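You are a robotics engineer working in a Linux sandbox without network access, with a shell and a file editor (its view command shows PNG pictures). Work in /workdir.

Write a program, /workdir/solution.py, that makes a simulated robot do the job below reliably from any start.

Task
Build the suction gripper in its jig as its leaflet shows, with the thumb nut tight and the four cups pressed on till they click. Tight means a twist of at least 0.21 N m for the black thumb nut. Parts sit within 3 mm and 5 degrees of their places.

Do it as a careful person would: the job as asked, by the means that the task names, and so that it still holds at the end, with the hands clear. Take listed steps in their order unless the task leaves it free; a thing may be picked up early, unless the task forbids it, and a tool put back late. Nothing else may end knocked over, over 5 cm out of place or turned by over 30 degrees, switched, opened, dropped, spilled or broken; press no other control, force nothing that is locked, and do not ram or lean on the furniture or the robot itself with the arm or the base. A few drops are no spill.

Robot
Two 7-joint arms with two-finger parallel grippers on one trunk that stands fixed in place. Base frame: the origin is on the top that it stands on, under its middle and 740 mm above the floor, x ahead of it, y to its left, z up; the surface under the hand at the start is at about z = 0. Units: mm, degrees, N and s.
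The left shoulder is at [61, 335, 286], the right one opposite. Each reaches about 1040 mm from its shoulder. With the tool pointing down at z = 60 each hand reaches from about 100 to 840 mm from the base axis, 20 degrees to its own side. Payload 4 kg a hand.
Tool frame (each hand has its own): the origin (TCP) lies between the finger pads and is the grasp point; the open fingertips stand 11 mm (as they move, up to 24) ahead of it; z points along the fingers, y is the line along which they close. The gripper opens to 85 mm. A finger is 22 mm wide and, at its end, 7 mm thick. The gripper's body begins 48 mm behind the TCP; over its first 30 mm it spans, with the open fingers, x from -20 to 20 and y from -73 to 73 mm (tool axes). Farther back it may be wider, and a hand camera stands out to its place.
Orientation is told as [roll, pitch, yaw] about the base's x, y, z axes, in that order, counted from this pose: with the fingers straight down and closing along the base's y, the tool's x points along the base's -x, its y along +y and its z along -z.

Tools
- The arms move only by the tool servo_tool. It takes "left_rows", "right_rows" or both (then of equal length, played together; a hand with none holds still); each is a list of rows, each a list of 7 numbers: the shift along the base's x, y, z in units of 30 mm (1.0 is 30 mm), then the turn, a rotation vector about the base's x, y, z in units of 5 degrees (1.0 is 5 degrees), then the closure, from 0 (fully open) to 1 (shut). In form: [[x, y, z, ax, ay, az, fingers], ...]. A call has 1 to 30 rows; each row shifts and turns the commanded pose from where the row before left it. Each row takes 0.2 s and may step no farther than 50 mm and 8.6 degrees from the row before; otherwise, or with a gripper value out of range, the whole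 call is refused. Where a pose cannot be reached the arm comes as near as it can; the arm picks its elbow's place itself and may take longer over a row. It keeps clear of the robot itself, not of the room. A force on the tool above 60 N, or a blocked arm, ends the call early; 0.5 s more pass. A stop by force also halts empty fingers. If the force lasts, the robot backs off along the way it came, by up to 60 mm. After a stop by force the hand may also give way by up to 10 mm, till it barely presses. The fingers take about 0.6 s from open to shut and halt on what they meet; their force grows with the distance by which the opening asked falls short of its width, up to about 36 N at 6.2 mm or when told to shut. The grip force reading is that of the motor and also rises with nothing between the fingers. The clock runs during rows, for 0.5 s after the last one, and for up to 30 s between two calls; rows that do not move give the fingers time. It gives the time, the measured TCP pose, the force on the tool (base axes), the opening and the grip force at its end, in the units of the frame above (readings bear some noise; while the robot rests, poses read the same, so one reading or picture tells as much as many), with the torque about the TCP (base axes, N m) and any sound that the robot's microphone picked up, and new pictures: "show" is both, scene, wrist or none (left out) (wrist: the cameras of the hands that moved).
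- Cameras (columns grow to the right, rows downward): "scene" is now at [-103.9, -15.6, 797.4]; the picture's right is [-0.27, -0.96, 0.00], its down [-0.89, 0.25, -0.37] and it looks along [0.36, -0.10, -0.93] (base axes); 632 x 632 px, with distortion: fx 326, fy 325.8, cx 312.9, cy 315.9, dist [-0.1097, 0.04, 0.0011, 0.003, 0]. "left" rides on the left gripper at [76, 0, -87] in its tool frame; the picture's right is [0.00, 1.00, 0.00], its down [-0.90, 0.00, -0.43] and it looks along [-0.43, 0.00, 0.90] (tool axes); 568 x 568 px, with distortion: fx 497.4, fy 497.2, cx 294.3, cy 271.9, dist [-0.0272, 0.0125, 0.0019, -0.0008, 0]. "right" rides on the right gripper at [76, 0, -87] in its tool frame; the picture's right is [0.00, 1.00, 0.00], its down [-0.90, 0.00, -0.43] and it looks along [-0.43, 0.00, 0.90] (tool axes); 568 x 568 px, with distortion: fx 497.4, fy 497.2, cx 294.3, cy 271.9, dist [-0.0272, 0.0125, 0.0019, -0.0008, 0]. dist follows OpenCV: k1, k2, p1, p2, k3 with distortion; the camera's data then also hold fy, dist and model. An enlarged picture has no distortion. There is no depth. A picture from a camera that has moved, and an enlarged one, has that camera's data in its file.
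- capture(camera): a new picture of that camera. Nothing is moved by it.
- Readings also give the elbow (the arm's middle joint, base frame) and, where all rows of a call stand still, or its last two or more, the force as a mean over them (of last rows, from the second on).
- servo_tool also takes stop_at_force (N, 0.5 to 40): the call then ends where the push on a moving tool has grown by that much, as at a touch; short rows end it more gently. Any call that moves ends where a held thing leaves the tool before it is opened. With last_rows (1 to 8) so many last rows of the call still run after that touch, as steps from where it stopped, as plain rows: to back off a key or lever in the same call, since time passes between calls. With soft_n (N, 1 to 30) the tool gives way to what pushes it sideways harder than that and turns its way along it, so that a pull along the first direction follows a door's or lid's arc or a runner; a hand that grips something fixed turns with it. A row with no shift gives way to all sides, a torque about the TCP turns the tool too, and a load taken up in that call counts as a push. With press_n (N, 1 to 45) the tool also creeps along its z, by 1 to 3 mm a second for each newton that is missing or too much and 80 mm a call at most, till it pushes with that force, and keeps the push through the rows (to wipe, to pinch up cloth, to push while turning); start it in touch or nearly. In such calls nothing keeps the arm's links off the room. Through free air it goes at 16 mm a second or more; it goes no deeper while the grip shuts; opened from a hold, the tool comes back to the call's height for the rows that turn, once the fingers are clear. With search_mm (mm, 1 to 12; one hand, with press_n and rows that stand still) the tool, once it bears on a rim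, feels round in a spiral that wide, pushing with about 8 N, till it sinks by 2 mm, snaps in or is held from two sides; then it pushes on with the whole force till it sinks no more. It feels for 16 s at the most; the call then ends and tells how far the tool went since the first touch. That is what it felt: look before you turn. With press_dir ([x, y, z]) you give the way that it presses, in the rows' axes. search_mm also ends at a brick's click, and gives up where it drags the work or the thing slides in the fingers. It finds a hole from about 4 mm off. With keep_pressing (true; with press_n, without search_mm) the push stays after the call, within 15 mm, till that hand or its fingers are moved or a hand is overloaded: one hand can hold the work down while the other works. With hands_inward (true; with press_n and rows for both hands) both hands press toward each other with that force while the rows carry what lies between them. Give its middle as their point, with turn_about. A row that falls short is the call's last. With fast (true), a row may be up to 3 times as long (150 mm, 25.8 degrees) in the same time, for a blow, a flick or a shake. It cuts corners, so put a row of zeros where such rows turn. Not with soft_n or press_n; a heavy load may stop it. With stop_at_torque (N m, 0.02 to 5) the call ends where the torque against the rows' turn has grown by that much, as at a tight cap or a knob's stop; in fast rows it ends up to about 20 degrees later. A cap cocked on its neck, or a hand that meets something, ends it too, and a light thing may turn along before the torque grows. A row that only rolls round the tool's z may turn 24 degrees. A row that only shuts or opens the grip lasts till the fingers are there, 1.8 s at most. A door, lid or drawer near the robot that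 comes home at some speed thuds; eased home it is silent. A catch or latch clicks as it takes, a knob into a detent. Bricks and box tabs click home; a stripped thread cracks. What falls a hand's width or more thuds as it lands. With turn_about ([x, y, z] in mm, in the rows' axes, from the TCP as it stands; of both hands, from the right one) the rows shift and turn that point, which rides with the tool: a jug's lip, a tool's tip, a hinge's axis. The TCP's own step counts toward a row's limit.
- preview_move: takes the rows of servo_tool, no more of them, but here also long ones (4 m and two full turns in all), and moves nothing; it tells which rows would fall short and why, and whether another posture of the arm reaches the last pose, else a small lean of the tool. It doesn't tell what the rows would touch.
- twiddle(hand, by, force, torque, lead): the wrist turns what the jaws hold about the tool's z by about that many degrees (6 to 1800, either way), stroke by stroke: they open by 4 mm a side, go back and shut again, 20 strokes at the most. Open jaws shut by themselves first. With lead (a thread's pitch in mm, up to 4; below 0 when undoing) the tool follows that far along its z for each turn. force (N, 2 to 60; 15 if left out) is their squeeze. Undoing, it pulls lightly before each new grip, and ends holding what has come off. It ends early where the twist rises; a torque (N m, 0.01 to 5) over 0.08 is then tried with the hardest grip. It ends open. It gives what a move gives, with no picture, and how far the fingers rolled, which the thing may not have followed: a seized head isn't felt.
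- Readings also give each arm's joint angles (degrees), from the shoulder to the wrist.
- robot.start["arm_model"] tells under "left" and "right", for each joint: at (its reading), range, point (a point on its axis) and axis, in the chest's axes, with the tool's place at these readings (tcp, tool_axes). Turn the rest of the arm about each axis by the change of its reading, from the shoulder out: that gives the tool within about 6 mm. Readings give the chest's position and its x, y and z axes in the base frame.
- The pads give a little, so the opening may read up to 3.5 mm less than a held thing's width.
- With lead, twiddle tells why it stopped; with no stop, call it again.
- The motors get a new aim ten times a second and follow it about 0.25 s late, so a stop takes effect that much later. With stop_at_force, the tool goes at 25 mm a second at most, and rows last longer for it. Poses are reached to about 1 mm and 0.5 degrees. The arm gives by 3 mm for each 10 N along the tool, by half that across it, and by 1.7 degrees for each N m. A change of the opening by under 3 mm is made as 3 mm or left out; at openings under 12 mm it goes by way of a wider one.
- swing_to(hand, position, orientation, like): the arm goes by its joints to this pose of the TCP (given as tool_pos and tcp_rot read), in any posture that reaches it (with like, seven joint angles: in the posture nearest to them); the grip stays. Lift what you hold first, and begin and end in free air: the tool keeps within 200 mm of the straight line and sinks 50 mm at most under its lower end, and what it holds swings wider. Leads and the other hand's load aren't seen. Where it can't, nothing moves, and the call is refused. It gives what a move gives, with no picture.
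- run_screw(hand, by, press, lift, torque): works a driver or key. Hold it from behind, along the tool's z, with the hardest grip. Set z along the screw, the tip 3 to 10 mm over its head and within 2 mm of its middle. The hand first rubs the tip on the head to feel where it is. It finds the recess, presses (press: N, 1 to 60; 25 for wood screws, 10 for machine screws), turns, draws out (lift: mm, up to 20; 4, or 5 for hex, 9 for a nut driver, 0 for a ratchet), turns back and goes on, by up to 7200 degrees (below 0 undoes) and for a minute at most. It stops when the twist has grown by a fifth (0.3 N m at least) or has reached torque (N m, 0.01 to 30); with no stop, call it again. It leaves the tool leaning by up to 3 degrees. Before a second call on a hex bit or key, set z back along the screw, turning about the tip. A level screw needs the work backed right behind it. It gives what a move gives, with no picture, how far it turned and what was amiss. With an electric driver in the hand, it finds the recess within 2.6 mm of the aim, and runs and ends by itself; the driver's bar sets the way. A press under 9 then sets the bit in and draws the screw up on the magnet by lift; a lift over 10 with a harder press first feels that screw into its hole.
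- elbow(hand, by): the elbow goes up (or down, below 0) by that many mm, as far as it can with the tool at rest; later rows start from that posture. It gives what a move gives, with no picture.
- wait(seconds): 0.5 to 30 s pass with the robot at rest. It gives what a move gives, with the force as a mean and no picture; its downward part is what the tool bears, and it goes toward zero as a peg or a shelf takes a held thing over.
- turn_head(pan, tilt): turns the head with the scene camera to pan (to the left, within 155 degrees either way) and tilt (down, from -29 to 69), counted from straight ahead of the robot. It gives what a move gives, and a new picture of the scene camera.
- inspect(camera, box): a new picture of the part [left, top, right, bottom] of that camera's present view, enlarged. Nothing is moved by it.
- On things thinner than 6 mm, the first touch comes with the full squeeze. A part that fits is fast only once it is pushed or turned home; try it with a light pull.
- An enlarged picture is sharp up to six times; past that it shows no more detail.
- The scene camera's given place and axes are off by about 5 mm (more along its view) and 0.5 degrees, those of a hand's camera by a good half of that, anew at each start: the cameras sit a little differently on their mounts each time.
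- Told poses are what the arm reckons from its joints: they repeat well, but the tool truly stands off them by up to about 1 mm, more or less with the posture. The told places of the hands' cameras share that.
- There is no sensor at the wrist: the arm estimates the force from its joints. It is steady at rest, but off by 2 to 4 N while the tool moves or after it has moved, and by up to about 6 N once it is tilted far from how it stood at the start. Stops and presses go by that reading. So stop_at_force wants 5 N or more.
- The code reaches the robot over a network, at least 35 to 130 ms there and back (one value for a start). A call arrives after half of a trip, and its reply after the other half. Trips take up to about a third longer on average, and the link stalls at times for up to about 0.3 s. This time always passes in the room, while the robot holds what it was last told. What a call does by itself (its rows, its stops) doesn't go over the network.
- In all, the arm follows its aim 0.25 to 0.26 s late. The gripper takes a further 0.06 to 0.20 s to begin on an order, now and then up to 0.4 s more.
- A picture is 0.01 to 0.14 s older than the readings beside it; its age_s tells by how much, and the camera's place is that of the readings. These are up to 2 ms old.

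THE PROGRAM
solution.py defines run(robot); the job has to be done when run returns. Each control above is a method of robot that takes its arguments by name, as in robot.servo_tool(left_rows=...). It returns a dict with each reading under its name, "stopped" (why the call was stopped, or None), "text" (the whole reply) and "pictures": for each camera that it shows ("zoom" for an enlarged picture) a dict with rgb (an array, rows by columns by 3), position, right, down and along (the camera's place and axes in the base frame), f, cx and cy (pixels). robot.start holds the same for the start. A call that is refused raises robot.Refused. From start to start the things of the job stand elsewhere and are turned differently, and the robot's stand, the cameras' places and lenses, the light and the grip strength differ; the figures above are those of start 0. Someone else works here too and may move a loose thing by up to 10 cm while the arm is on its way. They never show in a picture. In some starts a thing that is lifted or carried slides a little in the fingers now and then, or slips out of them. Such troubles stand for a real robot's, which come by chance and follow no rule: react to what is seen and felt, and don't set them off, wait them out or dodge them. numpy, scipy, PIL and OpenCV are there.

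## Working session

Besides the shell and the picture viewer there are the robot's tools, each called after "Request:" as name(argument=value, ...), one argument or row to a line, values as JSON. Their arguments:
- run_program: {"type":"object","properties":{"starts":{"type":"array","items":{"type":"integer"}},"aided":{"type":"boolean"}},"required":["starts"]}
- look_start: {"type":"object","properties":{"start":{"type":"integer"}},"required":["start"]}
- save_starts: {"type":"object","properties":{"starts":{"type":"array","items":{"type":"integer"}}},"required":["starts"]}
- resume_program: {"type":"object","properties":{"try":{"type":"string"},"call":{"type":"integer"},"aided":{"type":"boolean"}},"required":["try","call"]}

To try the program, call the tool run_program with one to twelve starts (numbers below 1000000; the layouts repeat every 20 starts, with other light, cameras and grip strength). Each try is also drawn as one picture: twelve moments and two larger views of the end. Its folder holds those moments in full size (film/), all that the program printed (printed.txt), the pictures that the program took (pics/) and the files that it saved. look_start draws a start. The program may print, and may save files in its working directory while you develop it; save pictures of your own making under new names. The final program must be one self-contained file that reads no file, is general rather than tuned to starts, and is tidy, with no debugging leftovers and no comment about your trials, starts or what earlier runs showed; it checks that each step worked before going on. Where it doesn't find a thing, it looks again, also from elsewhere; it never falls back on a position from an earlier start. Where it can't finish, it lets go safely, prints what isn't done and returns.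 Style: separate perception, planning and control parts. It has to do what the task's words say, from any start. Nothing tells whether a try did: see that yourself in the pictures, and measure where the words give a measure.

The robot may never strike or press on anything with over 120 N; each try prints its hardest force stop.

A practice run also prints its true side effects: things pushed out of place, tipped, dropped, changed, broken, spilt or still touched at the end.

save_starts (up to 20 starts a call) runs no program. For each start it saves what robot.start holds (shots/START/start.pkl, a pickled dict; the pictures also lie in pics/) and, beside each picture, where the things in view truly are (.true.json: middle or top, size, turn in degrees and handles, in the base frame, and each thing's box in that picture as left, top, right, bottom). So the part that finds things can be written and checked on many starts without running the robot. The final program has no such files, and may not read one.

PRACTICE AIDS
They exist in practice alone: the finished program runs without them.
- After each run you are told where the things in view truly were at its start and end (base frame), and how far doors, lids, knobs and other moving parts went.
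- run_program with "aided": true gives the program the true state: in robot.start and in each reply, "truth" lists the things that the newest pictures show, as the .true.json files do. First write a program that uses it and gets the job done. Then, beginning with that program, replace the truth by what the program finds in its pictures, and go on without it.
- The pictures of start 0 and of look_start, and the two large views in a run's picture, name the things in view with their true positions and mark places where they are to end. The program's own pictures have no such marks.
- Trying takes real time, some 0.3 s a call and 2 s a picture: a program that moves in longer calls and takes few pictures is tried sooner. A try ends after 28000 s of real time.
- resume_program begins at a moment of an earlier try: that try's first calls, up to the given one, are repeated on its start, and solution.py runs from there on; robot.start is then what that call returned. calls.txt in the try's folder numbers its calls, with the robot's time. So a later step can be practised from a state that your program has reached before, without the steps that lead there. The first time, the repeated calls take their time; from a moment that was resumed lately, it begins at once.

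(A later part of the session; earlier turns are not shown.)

Request:
run_program(
  starts=[0,3,9,12],
  aided=true,
)

```text
start 0: the program ran to its end; ended at 1891 s after 855 calls; force stops 0; side effects: none; picture: runs/052_start0/film.png
truly, at the start (base frame, mm): gripper hub middle [468.0, -164.0, 31.0], turned -107.0 degrees; brass cup holder middle [256.0, 26.0, 23.0], turned -175.0 degrees; brass cup holder middle [354.0, -268.0, 23.0], turned -106.0 degrees; brass cup holder middle [489.0, -51.0, 23.0], turned -120.0 degrees; brass cup holder middle [288.0, -235.0, 23.0], turned 142.0 degrees; long blue arm middle [395.0, 146.0, 7.0], turned -51.0 degrees; short black arm middle [452.0, 29.0, 7.0], turned 169.0 degrees; clamp disc middle [248.0, 118.0, 5.0], turned -147.0 degrees; black thumb nut middle [236.0, -346.0, 7.0], turned 35.0 degrees; red suction cup middle [209.0, -77.0, 15.0], turned -112.0 degrees; red suction cup middle [436.0, -251.0, 15.0], turned 61.0 degrees; red suction cup middle [372.0, -410.0, 15.0], turned 11.0 degrees; red suction cup middle [184.0, -181.0, 15.0], turned 141.0 degrees; gripper leaflet middle [634.0, -100.0, 133.0], turned -90.0 degrees; black top cover middle [405.0, -470.0, 9.0], turned -180.0 degrees; green light insert middle [305.0, -490.0, 16.0], turned -180.0 degrees
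truly, at the end (base frame, mm): gripper hub middle [320.0, -100.0, 41.0], turned -90.0 degrees; brass cup holder middle [320.0, -34.0, 33.0], turned 168.0 degrees; brass cup holder middle [270.0, -100.0, 33.0], turned -76.0 degrees; brass cup holder middle [370.0, -100.0, 33.0], turned 126.0 degrees; brass cup holder middle [320.0, -166.0, 33.0], turned 157.0 degrees; long blue arm middle [320.0, -100.0, 39.0], turned -90.0 degrees; short black arm middle [320.0, -100.0, 39.0], turned -180.0 degrees; clamp disc middle [320.0, -100.0, 51.0], turned 12.0 degrees; black thumb nut middle [356.0, -140.0, 18.0], turned 146.0 degrees; red suction cup middle [209.0, -77.0, 15.0], turned -112.0 degrees; red suction cup middle [436.0, -251.0, 15.0], turned 61.0 degrees; red suction cup middle [372.0, -410.0, 15.0], turned 11.0 degrees; red suction cup middle [184.0, -181.0, 15.0], turned 141.0 degrees; orange lens middle [395.0, -570.0, 26.0], turned -180.0 degrees; black terminal base middle [285.0, -580.0, 21.0], turned -180.0 degrees; green light insert middle [305.0, -490.0, 16.0], turned -180.0 degrees

start 3: the program ran to its end; ended at 2128 s after 901 calls; force stops 0; side effects: none; picture: runs/052_start3/film.png
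truly, at the start (base frame, mm): gripper hub middle [239.0, 101.0, 31.0], turned -98.0 degrees; brass cup holder middle [140.0, -70.0, 23.0], turned 18.0 degrees; brass cup holder middle [189.0, -131.0, 23.0], turned 138.0 degrees; brass cup holder middle [458.0, -98.0, 23.0], turned -5.0 degrees; brass cup holder middle [290.0, -165.0, 23.0], turned -112.0 degrees; long blue arm middle [283.0, 309.0, 7.0], turned 20.0 degrees; short black arm middle [342.0, 162.0, 7.0], turned -155.0 degrees; clamp disc middle [207.0, 215.0, 5.0], turned -138.0 degrees; black thumb nut middle [280.0, -248.0, 7.0], turned 104.0 degrees; red suction cup middle [441.0, -50.0, 15.0], turned 174.0 degrees; red suction cup middle [118.0, -238.0, 15.0], turned 157.0 degrees; red suction cup middle [388.0, 69.0, 15.0], turned 33.0 degrees; red suction cup middle [425.0, -347.0, 15.0], turned 68.0 degrees; gripper leaflet middle [634.0, -50.0, 133.0], turned -90.0 degrees; black top cover middle [405.0, -420.0, 9.0], turned 180.0 degrees; green light insert middle [305.0, -440.0, 16.0], turned 180.0 degrees
truly, at the end (base frame, mm): gripper hub middle [320.0, -50.0, 41.0], turned -90.0 degrees; brass cup holder middle [320.0, 16.0, 33.0], turned 41.0 degrees; brass cup holder middle [370.0, -50.0, 33.0], turned 10.0 degrees; long blue arm middle [320.0, -50.0, 39.0], turned 91.0 degrees; short black arm middle [320.0, -50.0, 39.0], turned -179.0 degrees; clamp disc middle [320.0, -50.0, 50.0], turned -56.0 degrees; black thumb nut middle [320.0, -50.0, 62.0], turned -107.0 degrees; red suction cup middle [320.0, -116.0, 62.0], turned 174.0 degrees; red suction cup middle [320.0, 16.0, 62.0], turned -173.0 degrees; red suction cup middle [370.0, -50.0, 62.0], turned 0.0 degrees; red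 suction cup middle [270.0, -50.0, 62.0], turned 84.0 degrees; orange lens middle [395.0, -520.0, 26.0], turned 180.0 degrees; black terminal base middle [285.0, -530.0, 21.0], turned 180.0 degrees; red light insert middle [445.0, -610.0, 16.0], turned 180.0 degrees; green light insert middle [305.0, -440.0, 16.0], turned 180.0 degrees; black top cover middle [405.0, -420.0, 9.0], turned 180.0 degrees

start 9: the program ran to its end; ended at 1588 s after 717 calls; force stops 0; side effects: none; picture: runs/052_start9/film.png
truly, at the start (base frame, mm): gripper hub middle [410.0, 86.0, 31.0], turned 159.0 degrees; brass cup holder middle [124.0, 85.0, 23.0], turned -173.0 degrees; brass cup holder middle [410.0, -24.0, 23.0], turned 150.0 degrees; brass cup holder middle [130.0, 22.0, 23.0], turned 54.0 degrees; brass cup holder middle [164.0, 93.0, 23.0], turned -59.0 degrees; long blue arm middle [278.0, 210.0, 7.0], turned -87.0 degrees; short black arm middle [343.0, 239.0, 7.0], turned 79.0 degrees; clamp disc middle [207.0, 209.0, 5.0], turned 7.0 degrees; black thumb nut middle [259.0, -157.0, 7.0], turned -80.0 degrees; red suction cup middle [418.0, -148.0, 15.0], turned 144.0 degrees; red suction cup middle [146.0, -126.0, 15.0], turned -61.0 degrees; red suction cup middle [136.0, -66.0, 15.0], turned -139.0 degrees; red suction cup middle [339.0, -243.0, 15.0], turned 85.0 degrees; gripper leaflet middle [562.0, 51.0, 133.0], turned -89.0 degrees; black top cover middle [355.0, -370.0, 9.0], turned -180.0 degrees; orange lens middle [345.0, -470.0, 26.0], turned -180.0 degrees
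truly, at the end (base frame, mm): gripper hub middle [270.0, 0.0, 41.0], turned 90.0 degrees; brass cup holder middle [270.0, 66.0, 33.0], turned 171.0 degrees; brass cup holder middle [320.0, 0.0, 33.0], turned -159.0 degrees; long blue arm middle [270.0, -1.0, 39.0], turned -90.0 degrees; short black arm middle [270.0, 0.0, 39.0], turned 0.0 degrees; clamp disc middle [270.0, 0.0, 50.0], turned 78.0 degrees; black thumb nut middle [270.0, 0.0, 62.0], turned -121.0 degrees; red suction cup middle [220.0, 0.0, 62.0], turned -142.0 degrees; red suction cup middle [320.0, 0.0, 62.0], turned 35.0 degrees; red suction cup middle [270.0, 66.0, 62.0], turned -111.0 degrees; red suction cup middle [270.0, -66.0, 62.0], turned 114.0 degrees; orange lens middle [345.0, -470.0, 26.0], turned -180.0 degrees; red light insert middle [395.0, -560.0, 16.0], turned -180.0 degrees; black terminal base middle [235.0, -480.0, 21.0], turned -180.0 degrees; stack light leaflet middle [584.0, -620.0, 133.0], turned -90.0 degrees; green light insert middle [255.0, -390.0, 16.0], turned -180.0 degrees

start 12: the program ran to its end; ended at 2040 s after 967 calls; force stops 0; side effects: none; picture: runs/052_start12/film.png
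truly, at the start (base frame, mm): gripper hub middle [141.0, -87.0, 31.0], turned -144.0 degrees; brass cup holder middle [165.0, -186.0, 23.0], turned 156.0 degrees; brass cup holder middle [404.0, -414.0, 23.0], turned -156.0 degrees; brass cup holder middle [365.0, 80.0, 23.0], turned -155.0 degrees; brass cup holder middle [209.0, -158.0, 23.0], turned -146.0 degrees; long blue arm middle [404.0, 17.0, 7.0], turned 3.0 degrees; short black arm middle [107.0, 72.0, 7.0], turned 70.0 degrees; clamp disc middle [458.0, -212.0, 5.0], turned 5.0 degrees; black thumb nut middle [293.0, -270.0, 7.0], turned -66.0 degrees; red suction cup middle [473.0, 150.0, 15.0], turned -45.0 degrees; red suction cup middle [219.0, -63.0, 15.0], turned -127.0 degrees; red suction cup middle [339.0, -394.0, 15.0], turned 136.0 degrees; red suction cup middle [529.0, -270.0, 15.0], turned -69.0 degrees; gripper leaflet middle [622.0, 2.0, 133.0], turned -90.0 degrees; black top cover middle [405.0, -470.0, 9.0], turned 180.0 degrees; green light insert middle [305.0, -490.0, 16.0], turned 180.0 degrees
truly, at the end (base frame, mm): gripper hub middle [320.0, -100.0, 41.0], turned -90.0 degrees; brass cup holder middle [370.0, -100.0, 33.0], turned 1.0 degrees; brass cup holder middle [320.0, -166.0, 33.0], turned -170.0 degrees; brass cup holder middle [320.0, -34.0, 33.0], turned -130.0 degrees; long blue arm middle [320.0, -100.0, 39.0], turned -90.0 degrees; short black arm middle [320.0, -101.0, 39.0], turned 0.0 degrees; clamp disc middle [321.0, -100.0, 50.0], turned 74.0 degrees; black thumb nut middle [320.0, -100.0, 62.0], turned -108.0 degrees; red suction cup middle [370.0, -100.0, 62.0], turned -81.0 degrees; red suction cup middle [320.0, -34.0, 62.0], turned -145.0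 degrees; red suction cup middle [270.0, -100.0, 62.0], turned -179.0 degrees; red suction cup middle [320.0, -166.0, 62.0], turned -8.0 degrees; orange lens middle [395.0, -570.0, 26.0], turned 180.0 degrees; black terminal base middle [285.0, -580.0, 21.0], turned 180.0 degrees; green light insert middle [305.0, -490.0, 16.0], turned 180.0 degrees; red light insert middle [445.0, -660.0, 16.0], turned 180.0 degrees
```

```bash
cd /workdir; ls runs | tail -12; wc -l src/*.py; for s in 0 3 9 12; do echo "== $s"; grep '^##' runs/052_start$s/log.txt | grep 'WEDGE\|DRAG\|TAKE\|^## [a-z]' | cut -c1-220 | head -70; done
```

```text
050_start89
050_start90
050_start91
050_start92
050_start93
050_start94
050_start95
051_start88
052_start0
052_start12
052_start3
052_start9
   104 src/00_head.py
   256 src/10_shapes.py
   559 src/20_view.py
   687 src/30_plan.py
   229 src/40_arm.py
   460 src/50_job.py
  2295 total
== 0
## TAKE hub [467.0, -164.0, 30.0] tilt 0 right open 18.0 touch 192 pitch 0 seat
## TAKE cup holder [257.0, 25.0, 23.0] tilt 0 right open 18.0 touch 9 pitch 0 seat
## TAKE cup holder [290.0, -236.0, 23.0] tilt 0 left open 18.0 touch 9 pitch 0 seat
## TAKE cup holder [355.0, -267.0, 23.0] tilt 0 left open 18.0 touch 8 pitch 0 seat
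## TAKE cup holder [488.0, -51.0, 23.0] tilt 0 left open 18.0 touch 8 pitch 0 seat
## WEDGE cup holder [-45.2, 24.5] z 22.0
## cup holder: wedged on purpose
## TAKE cup holder [296.0, -146.0, 33.0] tilt 0 right open 18.0 touch 6 pitch 0 seat
## TAKE long blue arm [395.0, 145.0, 7.0] tilt 0 right open 18.0 touch 173 pitch 0 seat
## TAKE short black arm [451.0, 28.0, 7.0] tilt 0 right open 18.0 touch 173 pitch 0 seat
## TAKE clamp disc [249.0, 117.0, 4.0] tilt 0 right open 18.0 touch 4 pitch 0 seat
## WEDGE clamp disc [50.3, -26.1] z 42.0
## clamp disc: wedged on purpose
## TAKE clamp disc [367.0, -41.0, 15.0] tilt 2 left open 18.0 touch 3 pitch 0 seat
## TAKE thumb nut [237.0, -346.0, 7.0] tilt 0 left open 18.0 touch 7 pitch -10 seat
## WEDGE thumb nut [-34.7, -36.1] z 46.0
## thumb nut: wedged on purpose
## DRAG thumb nut [356.0, -136.0, 20.0] in jig [-35.0, -35.0, 20.0] tilt 27 right by [17.0, -17.0, 0.0]
## thumb nut: the fingers can't get round the thumb nut, so it was drawn aside
## DRAG thumb nut [357.0, -137.0, 20.0] in jig [-36.0, -36.0, 20.0] tilt 27 left by [17.0, -17.0, 0.0]
## thumb nut: the fingers can't get round the thumb nut, so it was drawn aside
## DRAG thumb nut [356.0, -136.0, 20.0] in jig [-35.0, -36.0, 20.0] tilt 26 right by [17.0, -17.0, 0.0]
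## thumb nut: the fingers can't get round the thumb nut, so it was drawn aside
## DRAG thumb nut [357.0, -137.0, 20.0] in jig [-36.0, -37.0, 20.0] tilt 27 right by [12.0, -21.0, 0.0]
## thumb nut: the fingers can't get round the thumb nut, so it was drawn aside
## DRAG thumb nut [357.0, -137.0, 19.0] in jig [-37.0, -36.0, 19.0] tilt 11 left by [17.0, -17.0, 0.0]
## thumb nut: the fingers can't get round the thumb nut, so it was drawn aside
## DRAG thumb nut [357.0, -137.0, 18.0] in jig [-37.0, -36.0, 18.0] tilt 10 right by [12.0, -21.0, 0.0]
## thumb nut: the fingers can't get round the thumb nut, so it was drawn aside
## DRAG thumb nut [357.0, -138.0, 18.0] in jig [-37.0, -36.0, 18.0] tilt 11 left by [12.0, -21.0, 0.0]
## thumb nut: the fingers can't get round the thumb nut, so it was drawn aside
## DRAG thumb nut [355.0, -138.0, 18.0] in jig [-37.0, -34.0, 18.0] tilt 11 right by [12.0, -21.0, 0.0]
## thumb nut: the fingers can't get round the thumb nut, so it was drawn aside
## TAKE thumb nut [355.0, -139.0, 19.0] tilt 10 right open 9.0 touch 5 pitch 20 seat
## thumb nut: the thumb nut isn't where it was
## DRAG thumb nut [355.0, -139.0, 19.0] in jig [-38.0, -35.0, 19.0] tilt 9 left by [17.0, -17.0, 0.0]
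## thumb nut: the fingers can't get round the thumb nut, so it was drawn aside
## DRAG thumb nut [354.0, -139.0, 18.0] in jig [-38.0, -34.0, 18.0] tilt 11 left by [23.0, -6.0, 0.0]
## thumb nut: the fingers can't get round the thumb nut, so it was drawn aside
## DRAG thumb nut [355.0, -140.0, 18.0] in jig [-39.0, -35.0, 18.0] tilt 10 right by [12.0, -21.0, 0.0]
## thumb nut: the fingers can't get round the thumb nut, so it was drawn aside
## DRAG thumb nut [356.0, -140.0, 19.0] in jig [-39.0, -36.0, 19.0] tilt 10 left by [17.0, -17.0, 0.0]
## thumb nut: the fingers can't get round the thumb nut, so it was drawn aside
## not done: thumb nut, suction cup, suction cup, suction cup, suction cup
## cpu 414
== 3
## TAKE hub [240.0, 103.0, 30.0] tilt 0 right open 18.0 touch 192 pitch 0 seat
## TAKE cup holder [140.0, -69.0, 23.0] tilt 0 left open 18.0 touch 8 pitch 0 seat
## TAKE cup holder [190.0, -131.0, 23.0] tilt 0 left open 18.0 touch 9 pitch 0 seat
## TAKE cup holder [292.0, -166.0, 23.0] tilt 0 left open 18.0 touch 8 pitch 0 seat
## TAKE cup holder [460.0, -98.0, 23.0] tilt 0 left open 18.0 touch 8 pitch 0 seat
## WEDGE cup holder [-46.5, 20.8] z 18.0
## cup holder: wedged on purpose
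## TAKE cup holder [300.0, -96.0, 33.0] tilt 0 right open 18.0 touch 13 pitch 0 seat
## TAKE long blue arm [284.0, 311.0, 7.0] tilt 0 right open 18.0 touch 173 pitch 0 seat
## long blue arm: the long blue arm isn't where it was
## TAKE long blue arm [328.0, 337.0, 7.0] tilt 0 right open 18.0 touch 173 pitch 0 seat
## TAKE short black arm [349.0, 167.0, 7.0] tilt 0 right open 18.0 touch 174 pitch 0 seat
## TAKE clamp disc [208.0, 217.0, 4.0] tilt 0 right open 18.0 touch 4 pitch 0 seat
## WEDGE clamp disc [47.7, -28.1] z 46.0
## clamp disc: wedged on purpose
## DRAG clamp disc [352.0, -0.0, 15.0] in jig [49.0, -31.0, 15.0] tilt 2 left by [21.0, 12.0, 0.0]
## clamp disc: the fingers can't get round the clamp disc, so it was drawn aside
## TAKE clamp disc [371.0, 10.0, 15.0] tilt 2 left open 18.0 touch 4 pitch 0 seat
## TAKE thumb nut [281.0, -250.0, 7.0] tilt 0 left open 18.0 touch 8 pitch 0 seat
## WEDGE thumb nut [-34.4, -39.4] z 38.0
## thumb nut: wedged on purpose
## DRAG thumb nut [362.0, -83.0, 17.0] in jig [-33.0, -41.0, 17.0] tilt 1 right by [17.0, -17.0, 0.0]
## thumb nut: the fingers can't get round the thumb nut, so it was drawn aside
## TAKE thumb nut [381.0, -99.0, 18.0] tilt 1 right open 18.0 touch 8 pitch 0 seat
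## TAKE suction cup [118.0, -238.0, 15.0] tilt 0 left open 18.0 touch 17 pitch 10 seat
## TAKE suction cup [389.0, 70.0, 15.0] tilt 0 left open 18.0 touch 17 pitch 0 seat
## WEDGE suction cup [-33.7, 39.1] z 34.0
## suction cup: wedged on purpose
## DRAG suction cup [284.0, -82.0, 25.0] in jig [-33.0, 37.0, 25.0] tilt 1 right by [-17.0, -17.0, 0.0]
## suction cup: the fingers can't get round the suction cup, so it was drawn aside
## TAKE suction cup [271.0, -101.0, 25.0] tilt 87 right open 18.0 touch 15 pitch 0 TO [288.0, 218.0] tilt 90 pitch -4
## TAKE suction cup [442.0, -50.0, 15.0] tilt 0 right open 18.0 touch 17 pitch 0 seat
## TAKE suction cup [427.0, -349.0, 15.0] tilt 0 right open 18.0 touch 17 pitch 0 seat
## TAKE suction cup [280.0, 205.0, 16.0] tilt 90 left open 18.0 touch 16 pitch 40 TO [205.0, -245.0] tilt 0 pitch -50
## TAKE suction cup [205.0, -245.0, 15.0] tilt 0 left open 18.0 touch 17 pitch 0 seat
## WEDGE suction cup [-38.2, 35.4] z 34.0
## suction cup: wedged on purpose
## DRAG suction cup [285.0, -89.0, 25.0] in jig [-39.0, 36.0, 25.0] tilt 0 right by [-12.0, -21.0, 0.0]
## suction cup: the fingers can't get round the suction cup, so it was drawn aside
## DRAG suction cup [286.0, -88.0, 25.0] in jig [-38.0, 35.0, 25.0] tilt 1 left by [-21.0, -12.0, 0.0]
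## suction cup: the fingers can't get round the suction cup, so it was drawn aside
## TAKE suction cup [267.0, -94.0, 24.0] tilt 73 right open 18.0 touch 13 pitch -10 TO [444.0, 200.0] tilt 90 pitch -28
## TAKE suction cup [430.0, 205.0, 16.0] tilt 90 right open 18.0 touch 16 pitch 30 TO [325.0, 205.0] tilt 0 pitch -60
## TAKE suction cup [325.0, 205.0, 15.0] tilt 0 right open 18.0 touch 17 pitch 0 seat
## cpu 326
== 9
## TAKE hub [411.0, 89.0, 30.0] tilt 0 right open 18.0 touch 192 pitch 0 seat
## TAKE cup holder [123.0, 87.0, 23.0] tilt 0 right open 18.0 touch 8 pitch 0 seat
## TAKE cup holder [130.0, 23.0, 23.0] tilt 0 right open 18.0 touch 8 pitch 0 seat
## TAKE cup holder [164.0, 94.0, 23.0] tilt 0 right open 18.0 touch 8 pitch 0 seat
## TAKE cup holder [412.0, -23.0, 23.0] tilt 0 right open 18.0 touch 8 pitch 0 seat
## WEDGE cup holder [46.5, 22.0] z 18.0
## cup holder: wedged on purpose
## TAKE cup holder [250.0, 48.0, 34.0] tilt 1 left open 18.0 touch 9 pitch 0 seat
## TAKE long blue arm [278.0, 212.0, 7.0] tilt 0 right open 18.0 touch 173 pitch 0 seat
## TAKE short black arm [343.0, 242.0, 7.0] tilt 0 right open 18.0 touch 173 pitch 0 seat
## TAKE clamp disc [206.0, 211.0, 4.0] tilt 0 right open 18.0 touch 4 pitch 0 seat
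## WEDGE clamp disc [46.4, -31.6] z 38.0
## clamp disc: wedged on purpose
## DRAG clamp disc [305.0, 51.0, 15.0] in jig [50.0, -34.0, 15.0] tilt 2 left by [24.0, 0.0, 0.0]
## clamp disc: the fingers can't get round the clamp disc, so it was drawn aside
## TAKE clamp disc [328.0, 51.0, 14.0] tilt 1 left open 18.0 touch 4 pitch 0 seat
## TAKE thumb nut [261.0, -158.0, 7.0] tilt 0 left open 18.0 touch 8 pitch 0 seat
## WEDGE thumb nut [-36.8, -33.4] z 46.0
## thumb nut: wedged on purpose
## TAKE thumb nut [368.0, -83.0, 7.0] tilt 0 right open 18.0 touch 8 pitch 0 seat
## TAKE suction cup [136.0, -66.0, 15.0] tilt 0 left open 18.0 touch 17 pitch 0 seat
## TAKE suction cup [146.0, -127.0, 15.0] tilt 0 left open 18.0 touch 17 pitch 0 seat
## WEDGE suction cup [-34.7, 32.5] z 38.0
## suction cup: wedged on purpose
## TAKE suction cup [235.0, -64.0, 24.0] tilt 86 right open 18.0 touch 15 pitch 0 TO [302.0, 269.0] tilt 90 pitch -4
## TAKE suction cup [342.0, -244.0, 15.0] tilt 0 right open 18.0 touch 17 pitch 0 seat
## TAKE suction cup [421.0, -147.0, 15.0] tilt 0 right open 18.0 touch 17 pitch 0 seat
## TAKE suction cup [295.0, 256.0, 16.0] tilt 90 right open 18.0 touch 17 pitch -50 TO [325.0, -224.0] tilt 0 pitch 40
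## TAKE suction cup [325.0, -224.0, 15.0] tilt 0 right open 18.0 touch 17 pitch 0 seat
## WEDGE suction cup [-35.8, 35.1] z 38.0
## suction cup: wedged on purpose
## DRAG suction cup [235.0, -35.0, 25.0] in jig [-37.0, 36.0, 25.0] tilt 1 left by [-17.0, -17.0, 0.0]
## suction cup: the fingers can't get round the suction cup, so it was drawn aside
## TAKE suction cup [218.0, -53.0, 25.0] tilt 86 left open 18.0 touch 15 pitch 10 TO [381.0, -184.0] tilt 90 pitch 14
## TAKE suction cup [370.0, -194.0, 16.0] tilt 90 left open 18.0 touch 16 pitch 30 TO [430.0, -254.0] tilt 0 pitch -60
## TAKE suction cup [430.0, -254.0, 15.0] tilt 0 right open 18.0 touch 17 pitch 0 seat
## cpu 194
== 12
## TAKE hub [142.0, -87.0, 30.0] tilt 0 left open 18.0 touch 191 pitch 0 seat
## TAKE cup holder [166.0, -186.0, 23.0] tilt 0 left open 18.0 touch 8 pitch 0 seat
## cup holder: the part has slipped out of the left hand
## TAKE cup holder [210.0, -157.0, 23.0] tilt 0 left open 18.0 touch 8 pitch 0 seat
## TAKE cup holder [366.0, 80.0, 23.0] tilt 0 right open 18.0 touch 8 pitch 0 seat
## TAKE cup holder [404.0, -413.0, 23.0] tilt 0 right open 18.0 touch 9 pitch 0 seat
## TAKE cup holder [206.0, -115.0, 9.0] tilt 91 left open 18.0 touch 5 pitch 0 TO [396.0, 175.0] tilt 90 pitch 1
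## TAKE cup holder [385.0, 155.0, 10.0] tilt 90 left open 18.0 touch 8 pitch 30 TO [190.0, -295.0] tilt 0 pitch -60
## TAKE cup holder [190.0, -295.0, 23.0] tilt 0 left open 18.0 touch 9 pitch -10 seat
## WEDGE cup holder [46.8, 22.3] z 18.0
## cup holder: wedged on purpose
## TAKE cup holder [298.0, -52.0, 33.0] tilt 0 right open 18.0 touch 14 pitch 0 seat
## TAKE long blue arm [404.0, 17.0, 7.0] tilt 0 right open 18.0 touch 173 pitch 0 seat
## TAKE short black arm [108.0, 72.0, 7.0] tilt 0 right open 18.0 touch 113 pitch 20 seat
## TAKE clamp disc [458.0, -211.0, 4.0] tilt 0 right open 18.0 touch 4 pitch 0 seat
## WEDGE clamp disc [-44.6, 27.6] z 46.0
## clamp disc: wedged on purpose
## TAKE clamp disc [260.0, -151.0, 15.0] tilt 4 left open 18.0 touch 3 pitch 0 seat
## TAKE thumb nut [293.0, -270.0, 7.0] tilt 0 left open 18.0 touch 8 pitch 0 seat
## WEDGE thumb nut [-38.3, -32.7] z 42.0
## thumb nut: wedged on purpose
## TAKE thumb nut [409.0, -150.0, 7.0] tilt 179 right open 18.0 touch 5 pitch 0 TO [430.0, -340.0] tilt 180 pitch 1
## TAKE thumb nut [430.0, -340.0, 7.0] tilt 180 left open 18.0 touch 3 pitch -60 TO [362.0, 93.0] tilt 90 pitch 30
## TAKE thumb nut [355.0, 95.0, 13.0] tilt 90 right open 18.0 touch 7 pitch 30 TO [355.0, 155.0] tilt 0 pitch -60
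## TAKE thumb nut [355.0, 155.0, 7.0] tilt 0 right open 18.0 touch 7 pitch 0 seat
## TAKE suction cup [219.0, -63.0, 15.0] tilt 0 right open 18.0 touch 17 pitch 0 seat
## TAKE suction cup [473.0, 150.0, 15.0] tilt 0 right open 18.0 touch 17 pitch 0 seat
## WEDGE suction cup [35.1, 38.1] z 30.0
## suction cup: wedged on purpose
## DRAG suction cup [281.0, -64.0, 25.0] in jig [36.0, 39.0, 25.0] tilt 1 left by [-17.0, 17.0, 0.0]
## suction cup: the fingers can't get round the suction cup, so it was drawn aside
## TAKE suction cup [266.0, -47.0, 24.0] tilt 87 left open 18.0 touch 15 pitch -10 TO [288.0, -308.0] tilt 90 pitch -13
## TAKE suction cup [528.0, -269.0, 15.0] tilt 0 right open 18.0 touch 17 pitch 0 seat
## TAKE suction cup [339.0, -393.0, 15.0] tilt 0 right open 18.0 touch 17 pitch 0 seat
## TAKE suction cup [280.0, -295.0, 16.0] tilt 90 left open 18.0 touch 17 pitch -50 TO [340.0, 110.0] tilt 0 pitch 40
## TAKE suction cup [340.0, 110.0, 15.0] tilt 0 left open 18.0 touch 17 pitch 0 seat
## WEDGE suction cup [31.8, 34.6] z 38.0
## suction cup: wedged on purpose
## DRAG suction cup [284.0, -68.0, 25.0] in jig [32.0, 36.0, 25.0] tilt 1 right by [-17.0, 17.0, 0.0]
## suction cup: the fingers can't get round the suction cup, so it was drawn aside
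## DRAG suction cup [283.0, -68.0, 26.0] in jig [32.0, 37.0, 26.0] tilt 1 left by [-17.0, 17.0, 0.0]
## suction cup: the fingers can't get round the suction cup, so it was drawn aside
## TAKE suction cup [271.0, -52.0, 24.0] tilt 74 right open 18.0 touch 8 pitch 39 TO [415.0, 155.0] tilt 0 pitch -34
## TAKE suction cup [415.0, 155.0, 15.0] tilt 0 right open 18.0 touch 17 pitch 0 seat
## cpu 303
```

```bash
cd /workdir; cat src/00_head.py; grep -n "def strokes" -A110 src/30_plan.py
```

```text
"""Builds the suction gripper in its jig.

The file has five parts: geometry (poses and the shapes of the kit), perception
(pictures to poses), planning (grasps and paths), control (one arm) and the job.
Units are mm, degrees and N; a pose is a 4 x 4 matrix in the base frame.
"""
import copy
import heapq
import math
from collections import Counter
from dataclasses import dataclass, replace
from functools import cached_property
from itertools import chain, cycle, islice, product

import cv2
import numpy as np
from numpy.linalg import inv, norm
from scipy.ndimage import gaussian_filter1d, median_filter
from scipy.optimize import least_squares
from scipy.spatial import cKDTree
from scipy.spatial.transform import Rotation

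# =============================================================================
# Geometry
# =============================================================================

UP = np.array([0.0, 0.0, 1.0])


def shift(x=0.0, y=0.0, z=0.0):
    pose = np.eye(4)
    pose[:3, 3] = x, y, z
    return pose


def turn(x=0.0, y=0.0, z=0.0):
    """The pose of a rotation vector."""
    pose = np.eye(4)
    pose[:3, :3] = cv2.Rodrigues(np.radians([x, y, z]))[0]
    return pose


def twist(six):
    return shift(*six[:3]) @ turn(*six[3:])


def flat(x, y, yaw=0.0, z=0.0):
    return shift(x, y, z) @ turn(z=yaw)


def apply(pose, points):
    return np.asarray(points, float) @ pose[:3, :3].T + pose[:3, 3]


def rotation_vector(pose):
    return Rotation.from_matrix(pose[:3, :3]).as_rotvec(degrees=True)


def rigid(pose):
    """The nearest pose without stretch."""
    return shift(*pose[:3, 3]) @ turn(*rotation_vector(pose))


def heading(pose):
    """The yaw of a pose whose y axis is about level."""
    return math.degrees(math.atan2(-pose[0, 1], pose[1, 1]))


def angle_between(a, b):
    return math.degrees(math.atan2(norm(np.cross(a, b)), np.dot(a, b)))


def tilt(pose):
    return angle_between(pose[:3, 2], UP)


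def lean(tool):
    """How far a tool is from pointing straight down."""
    return 180.0 - tilt(tool)


def wrap(angle, period=360.0):
    return (angle + period / 2) % period - period / 2


def raised(pose, height):
    return shift(z=height) @ pose


def grid(*axes):
    return np.stack(np.meshgrid(*axes, indexing="ij"), -1).reshape(-1, len(axes))


def span(half, step):
    count = int(half / step)
    return np.arange(-count, count + 1) * step


TOOL_DOWN = turn(y=180.0)


def tool_pose(position, yaw=0.0, pitch=0.0):
    """A tool pose; at yaw 0 the camera is on the robot's side, a pitch over 0 lowers it."""
    return flat(position[0], position[1], yaw, position[2]) @ turn(y=-pitch) @ TOOL_DOWN
656:    def strokes(self, thing):
657-        """The shifts by which a part can slide clear of what it lies against, each with the gap it leaves."""
658-        beside = Room([self.room.points[self.room.points[:, 2] > thing.bottom + 3]])
659-        near = beside.points[beside.tree.query_ball_point(thing.middle, 120.0)]
660-
661-        def overlap(stroke):
662-            return thing.kind.shape.contains(apply(inv(thing.pose), near - stroke), 1.0).sum()
663-
664-        for bearing in range(0, 360, 15):
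665-            stroke = apply(turn(z=bearing), (DRAG_STROKE, 0.0, 0.0))
666-            gap = beside.load_clearance(thing.moved(shift(*stroke)))
667-            is_free = max(overlap(share * stroke) for share in (0.25, 0.5, 0.75, 1.0)) <= overlap(0 * stroke)
668-            if is_free and gap > beside.load_clearance(thing) + 2:
669-                yield stroke, gap
670-
671-    def drags(self, thing):
672-        """The ways to draw a part that the fingers can't get round into the open, easiest first."""
673-        tops, options = thing.skin[thing.skin[:, 2] > thing.top - 1], []
674-        for (stroke, gap), yaw, ahead in product(self.strokes(thing), range(0, 360, 30), range(-5, 21, 5)):
675-            tips = tops.mean(0) + ahead * stroke / DRAG_STROKE
676-            touch = raised(tool_pose(tips, yaw), finger_reach(0.0))
677-            if np.all(np.abs(apply(inv(touch), tops)[:, :2]) < (9.0, 6.0), 1).any():
678-                cost = abs(ahead + 3) / 2 + abs(stroke @ touch[:3, 1]) / 5 - gap
679-                for hand, reach in self.reaches.items():
680-                    effort = reach.strain(touch, backed_off(touch)) + self.bench.doubt(thing.kind, hand, touch)
681-                    options.append((cost + effort, Drag(hand, thing, touch, stroke)))
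682-
683-        def tightness(drag):
684-            poses = [raised(drag.touch, height) for height in np.linspace(-2.0, LOOK_HEIGHT, 4)]
685-            return crowding(self.room.route_clearance(poses + [shift(*drag.stroke) @ poses[0]], 0.0)) / 2
686-
687-        return cheapest_first(options, tightness)
```

```bash
cd /workdir; cat src/40_arm.py; grep -n "def draw_out" -B3 -A40 src/50_job.py; cat dev/xwedge.py; ls runs/052_start0 runs/052_start0/film
```

```text
# =============================================================================
# Control
# =============================================================================

class Trouble(Exception):
    """Something went otherwise than planned."""


class Link:
    """The robot with its latest readings; it keeps a click that it hears in mind."""

    def __init__(self, robot):
        self.robot, self.readings, self.heard_click = robot, dict(robot.start), False

    def call(self, control, **arguments):
        try:
            reply = getattr(self.robot, control)(**arguments)
        except self.robot.Refused as refusal:
            raise Trouble(f"{control} was refused: {refusal}") from refusal
        self.readings.update(reply)
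        self.heard_click |= any(sound in str(reply.get("heard")) for sound in ("snap", "click"))
        return reply

    def picture(self, camera, box):
        return self.call("inspect", camera=camera, box=[int(side) for side in box])["pictures"]["zoom"]


def rows_between(start, poses, closure):
    """The rows that lead through the poses."""
    rows = []
    for before, after in zip([start] + poses, poses):
        step, rotation = after[:3, 3] - before[:3, 3], rotation_vector(after @ inv(before))
        count = int(max(norm(step) / 48, norm(rotation) / 8.4)) + 1
        rows += [[*map(float, step / 30 / count), *map(float, rotation / 5 / count), closure]] * count
    return rows


def straight(start, goal, stride):
    """Evenly spaced poses on the line to a goal."""
    step, rotation = goal[:3, 3] - start[:3, 3], rotation_vector(goal @ inv(start))
    count = int(norm(step) / stride) + 1
    poses = [turn(*(rotation * k / count)) @ start for k in range(1, count + 1)]
    for k, pose in enumerate(poses, 1):
        pose[:3, 3] = start[:3, 3] + step * k / count
    return poses


class Arm:
    """One arm with its gripper and its camera."""

    FULL_OPENING, EMPTY = 85.0, 7.0
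    TOUCH = 7.0
    DRAG_PRESS = 2.5    # mm of the arm's give, which is about 8 N

    def __init__(self, link, hand):
        self.link, self.hand = link, hand
        joints = link.readings["arm_model"][hand]["point"]
        self.reach = Reach(np.add(link.readings["chest position"], (*joints[0][:2], joints[1][2])))
        self.rest = tool_pose(self.reach.shoulder + (270, self.reach.side * 250, 85), self.reach.side * 90)
        self.picture_size = link.readings["pictures"][hand]["rgb"].shape[1::-1]
        self.closure = 0.0
        self.correction = None
        self.parked = False
        self.holds = False
        self.lose_aim()

    def reading(self, name):
        return self.link.readings[f"{self.hand}_{name}"]

    @property
    def pose(self):
        pose = shift(*self.reading("tool_pos"))
        pose[:3, :3] = Rotation.from_euler("xyz", self.reading("tcp_rot"), degrees=True).as_matrix()
        return pose @ TOOL_DOWN

    @property
    def width(self):
        return self.reading("grip_width")

    @property
    def posture(self):
        return np.array(self.reading("joint angles"))

    def bulk(self):
        """Bodies that enclose the arm from its foot to its elbow."""
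        shoulder, corners = self.reach.shoulder, grid((-1, 1), (-0.4, 0.4), (-0.4, 0.4))
        ball = JOINT_RADIUS * np.vstack([np.roll(corners, count, 1) for count in range(3)])
        return [column_points(*shoulder[:2], POST_RADIUS + 5, 0.0, shoulder[2]),
                np.vstack([ball + shoulder, ball + self.reading("elbow")])]

    def lose_aim(self):
        """Takes the measured pose for the commanded one, after a move that the robot steered."""
        self.aim, self.aim_checks = self.pose, 1

    def check_aim(self):
        """Draws the reckoned commanded pose towards the mean of where the tool comes to rest."""
        self.aim_checks += 1
        share, error = max(1 / self.aim_checks, 0.15), inv(self.aim) @ self.pose
        self.aim = self.aim @ twist(share * np.r_[error[:3, 3], rotation_vector(error)])

    def order(self, control, **arguments):
        """Gives an order that moves the arm, and checks that its load is still there."""
        self.parked = False
        reply = self.link.call(control, **arguments)
        if self.holds and (self.width < self.EMPTY or "left the tool" in (reply["stopped"] or "")):
            self.holds = False
            self.lose_aim()
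            raise Trouble(f"the part has slipped out of the {self.hand} hand")
        return reply

    def play(self, poses, still=0, **options):
        """Goes through the poses and then stands still for some rows; gives the last reply."""
        rows = rows_between(self.aim, poses, self.closure) + [[0.0] * 6 + [self.closure]] * still
        for first in range(0, len(rows), 30):
            reply = self.order("servo_tool", **{f"{self.hand}_rows": rows[first:first + 30]}, **options)
            if reply["stopped"] or "press_n" in options:
                self.lose_aim()
                return reply
        if poses:
            self.aim = poses[-1]
        return reply

    def check_arrival(self, reply, goal):
        miss = inv(self.pose) @ goal
        if reply["stopped"] or norm(miss[:3, 3]) > 5 or norm(rotation_vector(miss)) > 3:
            self.lose_aim()
            raise Trouble(f"the {self.hand} arm didn't get to its aim: {reply['stopped'] or 'it fell short'}")

    def follow(self, poses):
        """Goes through free air and checks that it got there."""
        goal, was_unsure = poses[-1], self.aim_checks == 1
        reply = self.play(poses, still=2)
        if was_unsure and not reply["stopped"] and 2.5 < norm((self.pose - goal)[:3, 3]) < 15:
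            self.lose_aim()
            reply = self.play([goal], still=2)
        self.check_arrival(reply, goal)
        self.check_aim()

    def swing_to(self, tool, posture):
        orientation = Rotation.from_matrix((tool @ TOOL_DOWN)[:3, :3]).as_euler("xyz", degrees=True)
        reply = self.order("swing_to", hand=self.hand, position=tool[:3, 3].tolist(),
                           orientation=orientation.tolist(), like=posture.tolist())
        self.check_arrival(reply, tool)
        self.lose_aim()

    def travel(self, route):
        if route.postures is None:
            self.follow(route.poses)
        else:
            self.play([], still=1)
            for tool, posture in zip(route.poses, route.postures):
                self.swing_to(tool, posture)

    def glide_to(self, goal):
        self.follow(self.reach.glide(self.aim, goal, self.posture[6]))

    def go_straight(self, goal, stride=25.0):
        self.follow(straight(self.aim, goal, stride))

    def feel_down(self, depth, stride=3.0, force=TOUCH):
        """Goes gently down; tells whether a touch stopped it."""
        start, checks = self.aim, self.aim_checks
        reply = self.play(straight(start, raised(start, -depth), stride), still=1, stop_at_force=force)
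        if reply["stopped"] and norm((self.pose - start)[:2, 3]) < 2.5:
            self.aim, self.aim_checks = raised(start, (self.pose - start)[2, 3]), min(checks, 3)
        return bool(reply["stopped"])

    def ease_off(self):
        """Takes back a push that no stop has ended."""
        depth = (self.pose - self.aim)[2, 3]
        if depth > 1.0:
            self.play(straight(self.aim, raised(self.aim, depth), 5.0), still=1)

    def rise_to(self, height):
        """Goes straight up to at least this height, also from a touch."""
        for _ in range(3):
            goal = raised(self.aim, max(height, self.pose[2, 3]) - self.aim[2, 3])
            reply = self.play(straight(self.aim, goal, 15.0), still=2)
            if norm((self.pose - goal)[:3, 3]) > 1.5:
                self.lose_aim()
            if not reply["stopped"]:
                return
        raise Trouble(f"the {self.hand} arm can't rise")

    def feel_round(self):
        """Feels for the opening under a part that bears on a rim, and pushes it in."""
        self.play([], still=5, press_n=15.0, press_dir=[0.0, 0.0, -1.0], search_mm=2.5)

    def drag(self, stroke):
        """Presses lightly on what the fingertips touch, and draws it along till something stops it."""
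        start = raised(self.aim, -self.DRAG_PRESS)
        self.play([start], still=1)
        self.play(straight(start, shift(*stroke) @ start, 3.0), still=1, stop_at_force=15.0)

    def twiddle(self, angle, lead, torque):
        """Turns a nut; tells how far, and whether it was the twist that ended it."""
        reply = self.link.call("twiddle", hand=self.hand, by=angle, lead=lead, torque=torque)
        self.lose_aim()
        self.set_opening(self.width)
        return reply.get("fingers rolled", 0.0), "twist" in (reply["stopped"] or "")

    def set_opening(self, opening):
        """The opening for the rows that follow."""
        self.closure = float(np.clip(1 - opening / self.FULL_OPENING, 0, 1))

    def open_to(self, opening):
        self.holds = False
        self.set_opening(opening)
        self.play([], still=3)

    def shut(self):
        self.open_to(0.0)
        self.holds = self.width > self.EMPTY

    def park(self):
        """Goes from free air to the rest pose, out of the way of the other arm and the head camera."""
        if not self.parked:
            self.glide_to(self.rest)
            if abs(self.posture[2]) > 25:
                self.swing_to(self.rest, self.reach.posture(self.rest))
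            self.parked = True

    def look(self):
        """A picture from the hand's camera, with the fingers masked."""
        picture = self.link.picture(self.hand, (0, 0, *self.picture_size))
        view = View.of(picture, np.eye(4) if self.correction is None else self.correction)
        return view.hiding([grid(*box.T) for box in hand_boxes(self.width)[3:]], self.pose)
202-                return plan
203-        raise Trouble(f"no {step.kind.name} is in sight and in reach")
204-
205:    def draw_out(self, drag):
206-        """Draws a wedged part towards the open; where it ends up is then to be found anew."""
207-        self.engage(drag.hand)
208-        arm, thing, before = self.arm, drag.thing, drag.thing.middle
209-        self.bench.failed.append((thing.kind, drag.hand, drag.touch))
210-        self.travel(backed_off(drag.touch), 50.0)
211-        self.see_again(thing, 6)
212-        arm.open_to(0.0)
213-        arm.go_straight(raised(shift(*(thing.middle - before)) @ drag.touch, 12.0), 15.0)
214-        self.bench.lose(thing)
215-        if arm.feel_down(24.0, 2.0):
216-            arm.drag(drag.stroke)
217-        self.rise_from(thing)
218-        raise Trouble(f"the fingers can't get round the {thing.kind.name}, so it was drawn aside")
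219-
220-    def take(self, plan):
221-        self.engage(plan.hand)
222-        arm, thing, width = self.arm, plan.thing, plan.grip.width
223-        self.travel(backed_off(plan.grasp), plan.opening)
224-        self.see_again(thing, 16)
225-        if self.bench.room(thing).grasp_clearance(plan) <= 0:
226-            raise Trouble(f"there is no room for the fingers round the {thing.kind.name}")
227-        arm.follow([backed_off(plan.grasp, height) for height in np.linspace(LOOK_HEIGHT, LAST_STRETCH, 5)])
228-        self.see_again(thing, 6)
229-        grasp = plan.grasp
230-        arm.go_straight(raised(grasp, LAST_STRETCH - 2))
231-        self.bench.lose(thing)
232-        if arm.feel_down(LAST_STRETCH - 2, 4.0) and (arm.pose - grasp)[2, 3] > 2:
233-            raise Trouble(f"the fingers met something on the way down to the {thing.kind.name}")
234-        arm.shut()
235-        if not width - (14 if thing.kind is CUP else 4.5) < arm.width < width + 2.5:
236-            raise Trouble(f"the fingers didn't get the {thing.kind.name}")
237-        load = thing.moved(inv(arm.pose))
238-        plan.load = load.moved(shift(y=-(load.pose @ plan.grip.frame)[1, 3]))
239-        self.bench.lost.remove(thing)
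240-        self.plan = plan
241-        rise = max((carrying(arm.aim, plan.load) - arm.aim)[2, 3], LAST_STRETCH)
242-        arm.follow([backed_off(arm.aim, rise * k / 6) for k in range(1, 7)])
243-        self.measure_load()
244-
245-    def tool_for(self, goal):


# lets parts go over the jig's inner corners
_once=set(); _rng=[]
_as0=Job.assemble
def _as(self,step):
    n=STEPS.index(step); b=self.bench; arm=self.arm
    if not _rng: _rng.append(np.random.default_rng(int(abs(b.jig.pose[1,3]*1000))))
    rng=_rng[0]
    if n not in (4,7,8,10,12) or n in _once: return _as0(self,step)
    _once.add(n); load=self.plan.load
    lo={4:(36,26),7:(48,30),8:(36,37),10:(36,37),12:(36,37)}[n]
    xy=(np.array(lo)+rng.uniform(-5,3,2))*rng.choice([-1,1],2)
    if n==4: xy=np.array([46,23])*rng.choice([-1,1],2)+rng.uniform(-3,3,2)
    room=b.room(); best=None
    for z in np.arange(14,70,4.):
        for pose in alike_poses(step.kind,b.jig.pose@shift(*xy,z)):
            tool=pose@inv(load.pose)
            if arm.reach.strain(tool)<5 and room.hand_clearance(tool,arm.width+10)>2 and room.load_clearance(Thing(step.kind,pose))>2: best=pose; break
        if best is not None: break
    print('WEDGE',step.kind.name,_r(xy),'z',z)
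    tool=best@inv(load.pose); self.travel(carrying(tool,load)); arm.go_straight(tool,15)
    t=self.let_go(); b.lose(t); self.rise_from(t); raise Trouble('wedged on purpose')
Job.assemble=_as
runs/052_start0:
calls.txt
film
film.png
fits.pkl
log.txt
pics
printed.txt
solution.py
survey155.pkl
survey256.pkl
survey28.pkl
survey324.pkl
survey367.pkl
survey411.pkl
survey454.pkl
survey495.pkl
survey539.pkl
survey583.pkl
survey627.pkl
survey670.pkl
survey712.pkl
survey755.pkl
survey793.pkl
survey835.pkl

runs/052_start0/film:
00_0s.png
01_57s.png
02_110s.png
03_247s.png
04_395s.png
05_578s.png
06_767s.png
07_934s.png
08_1164s.png
09_1474s.png
10_1675s.png
11_1891s.png
```

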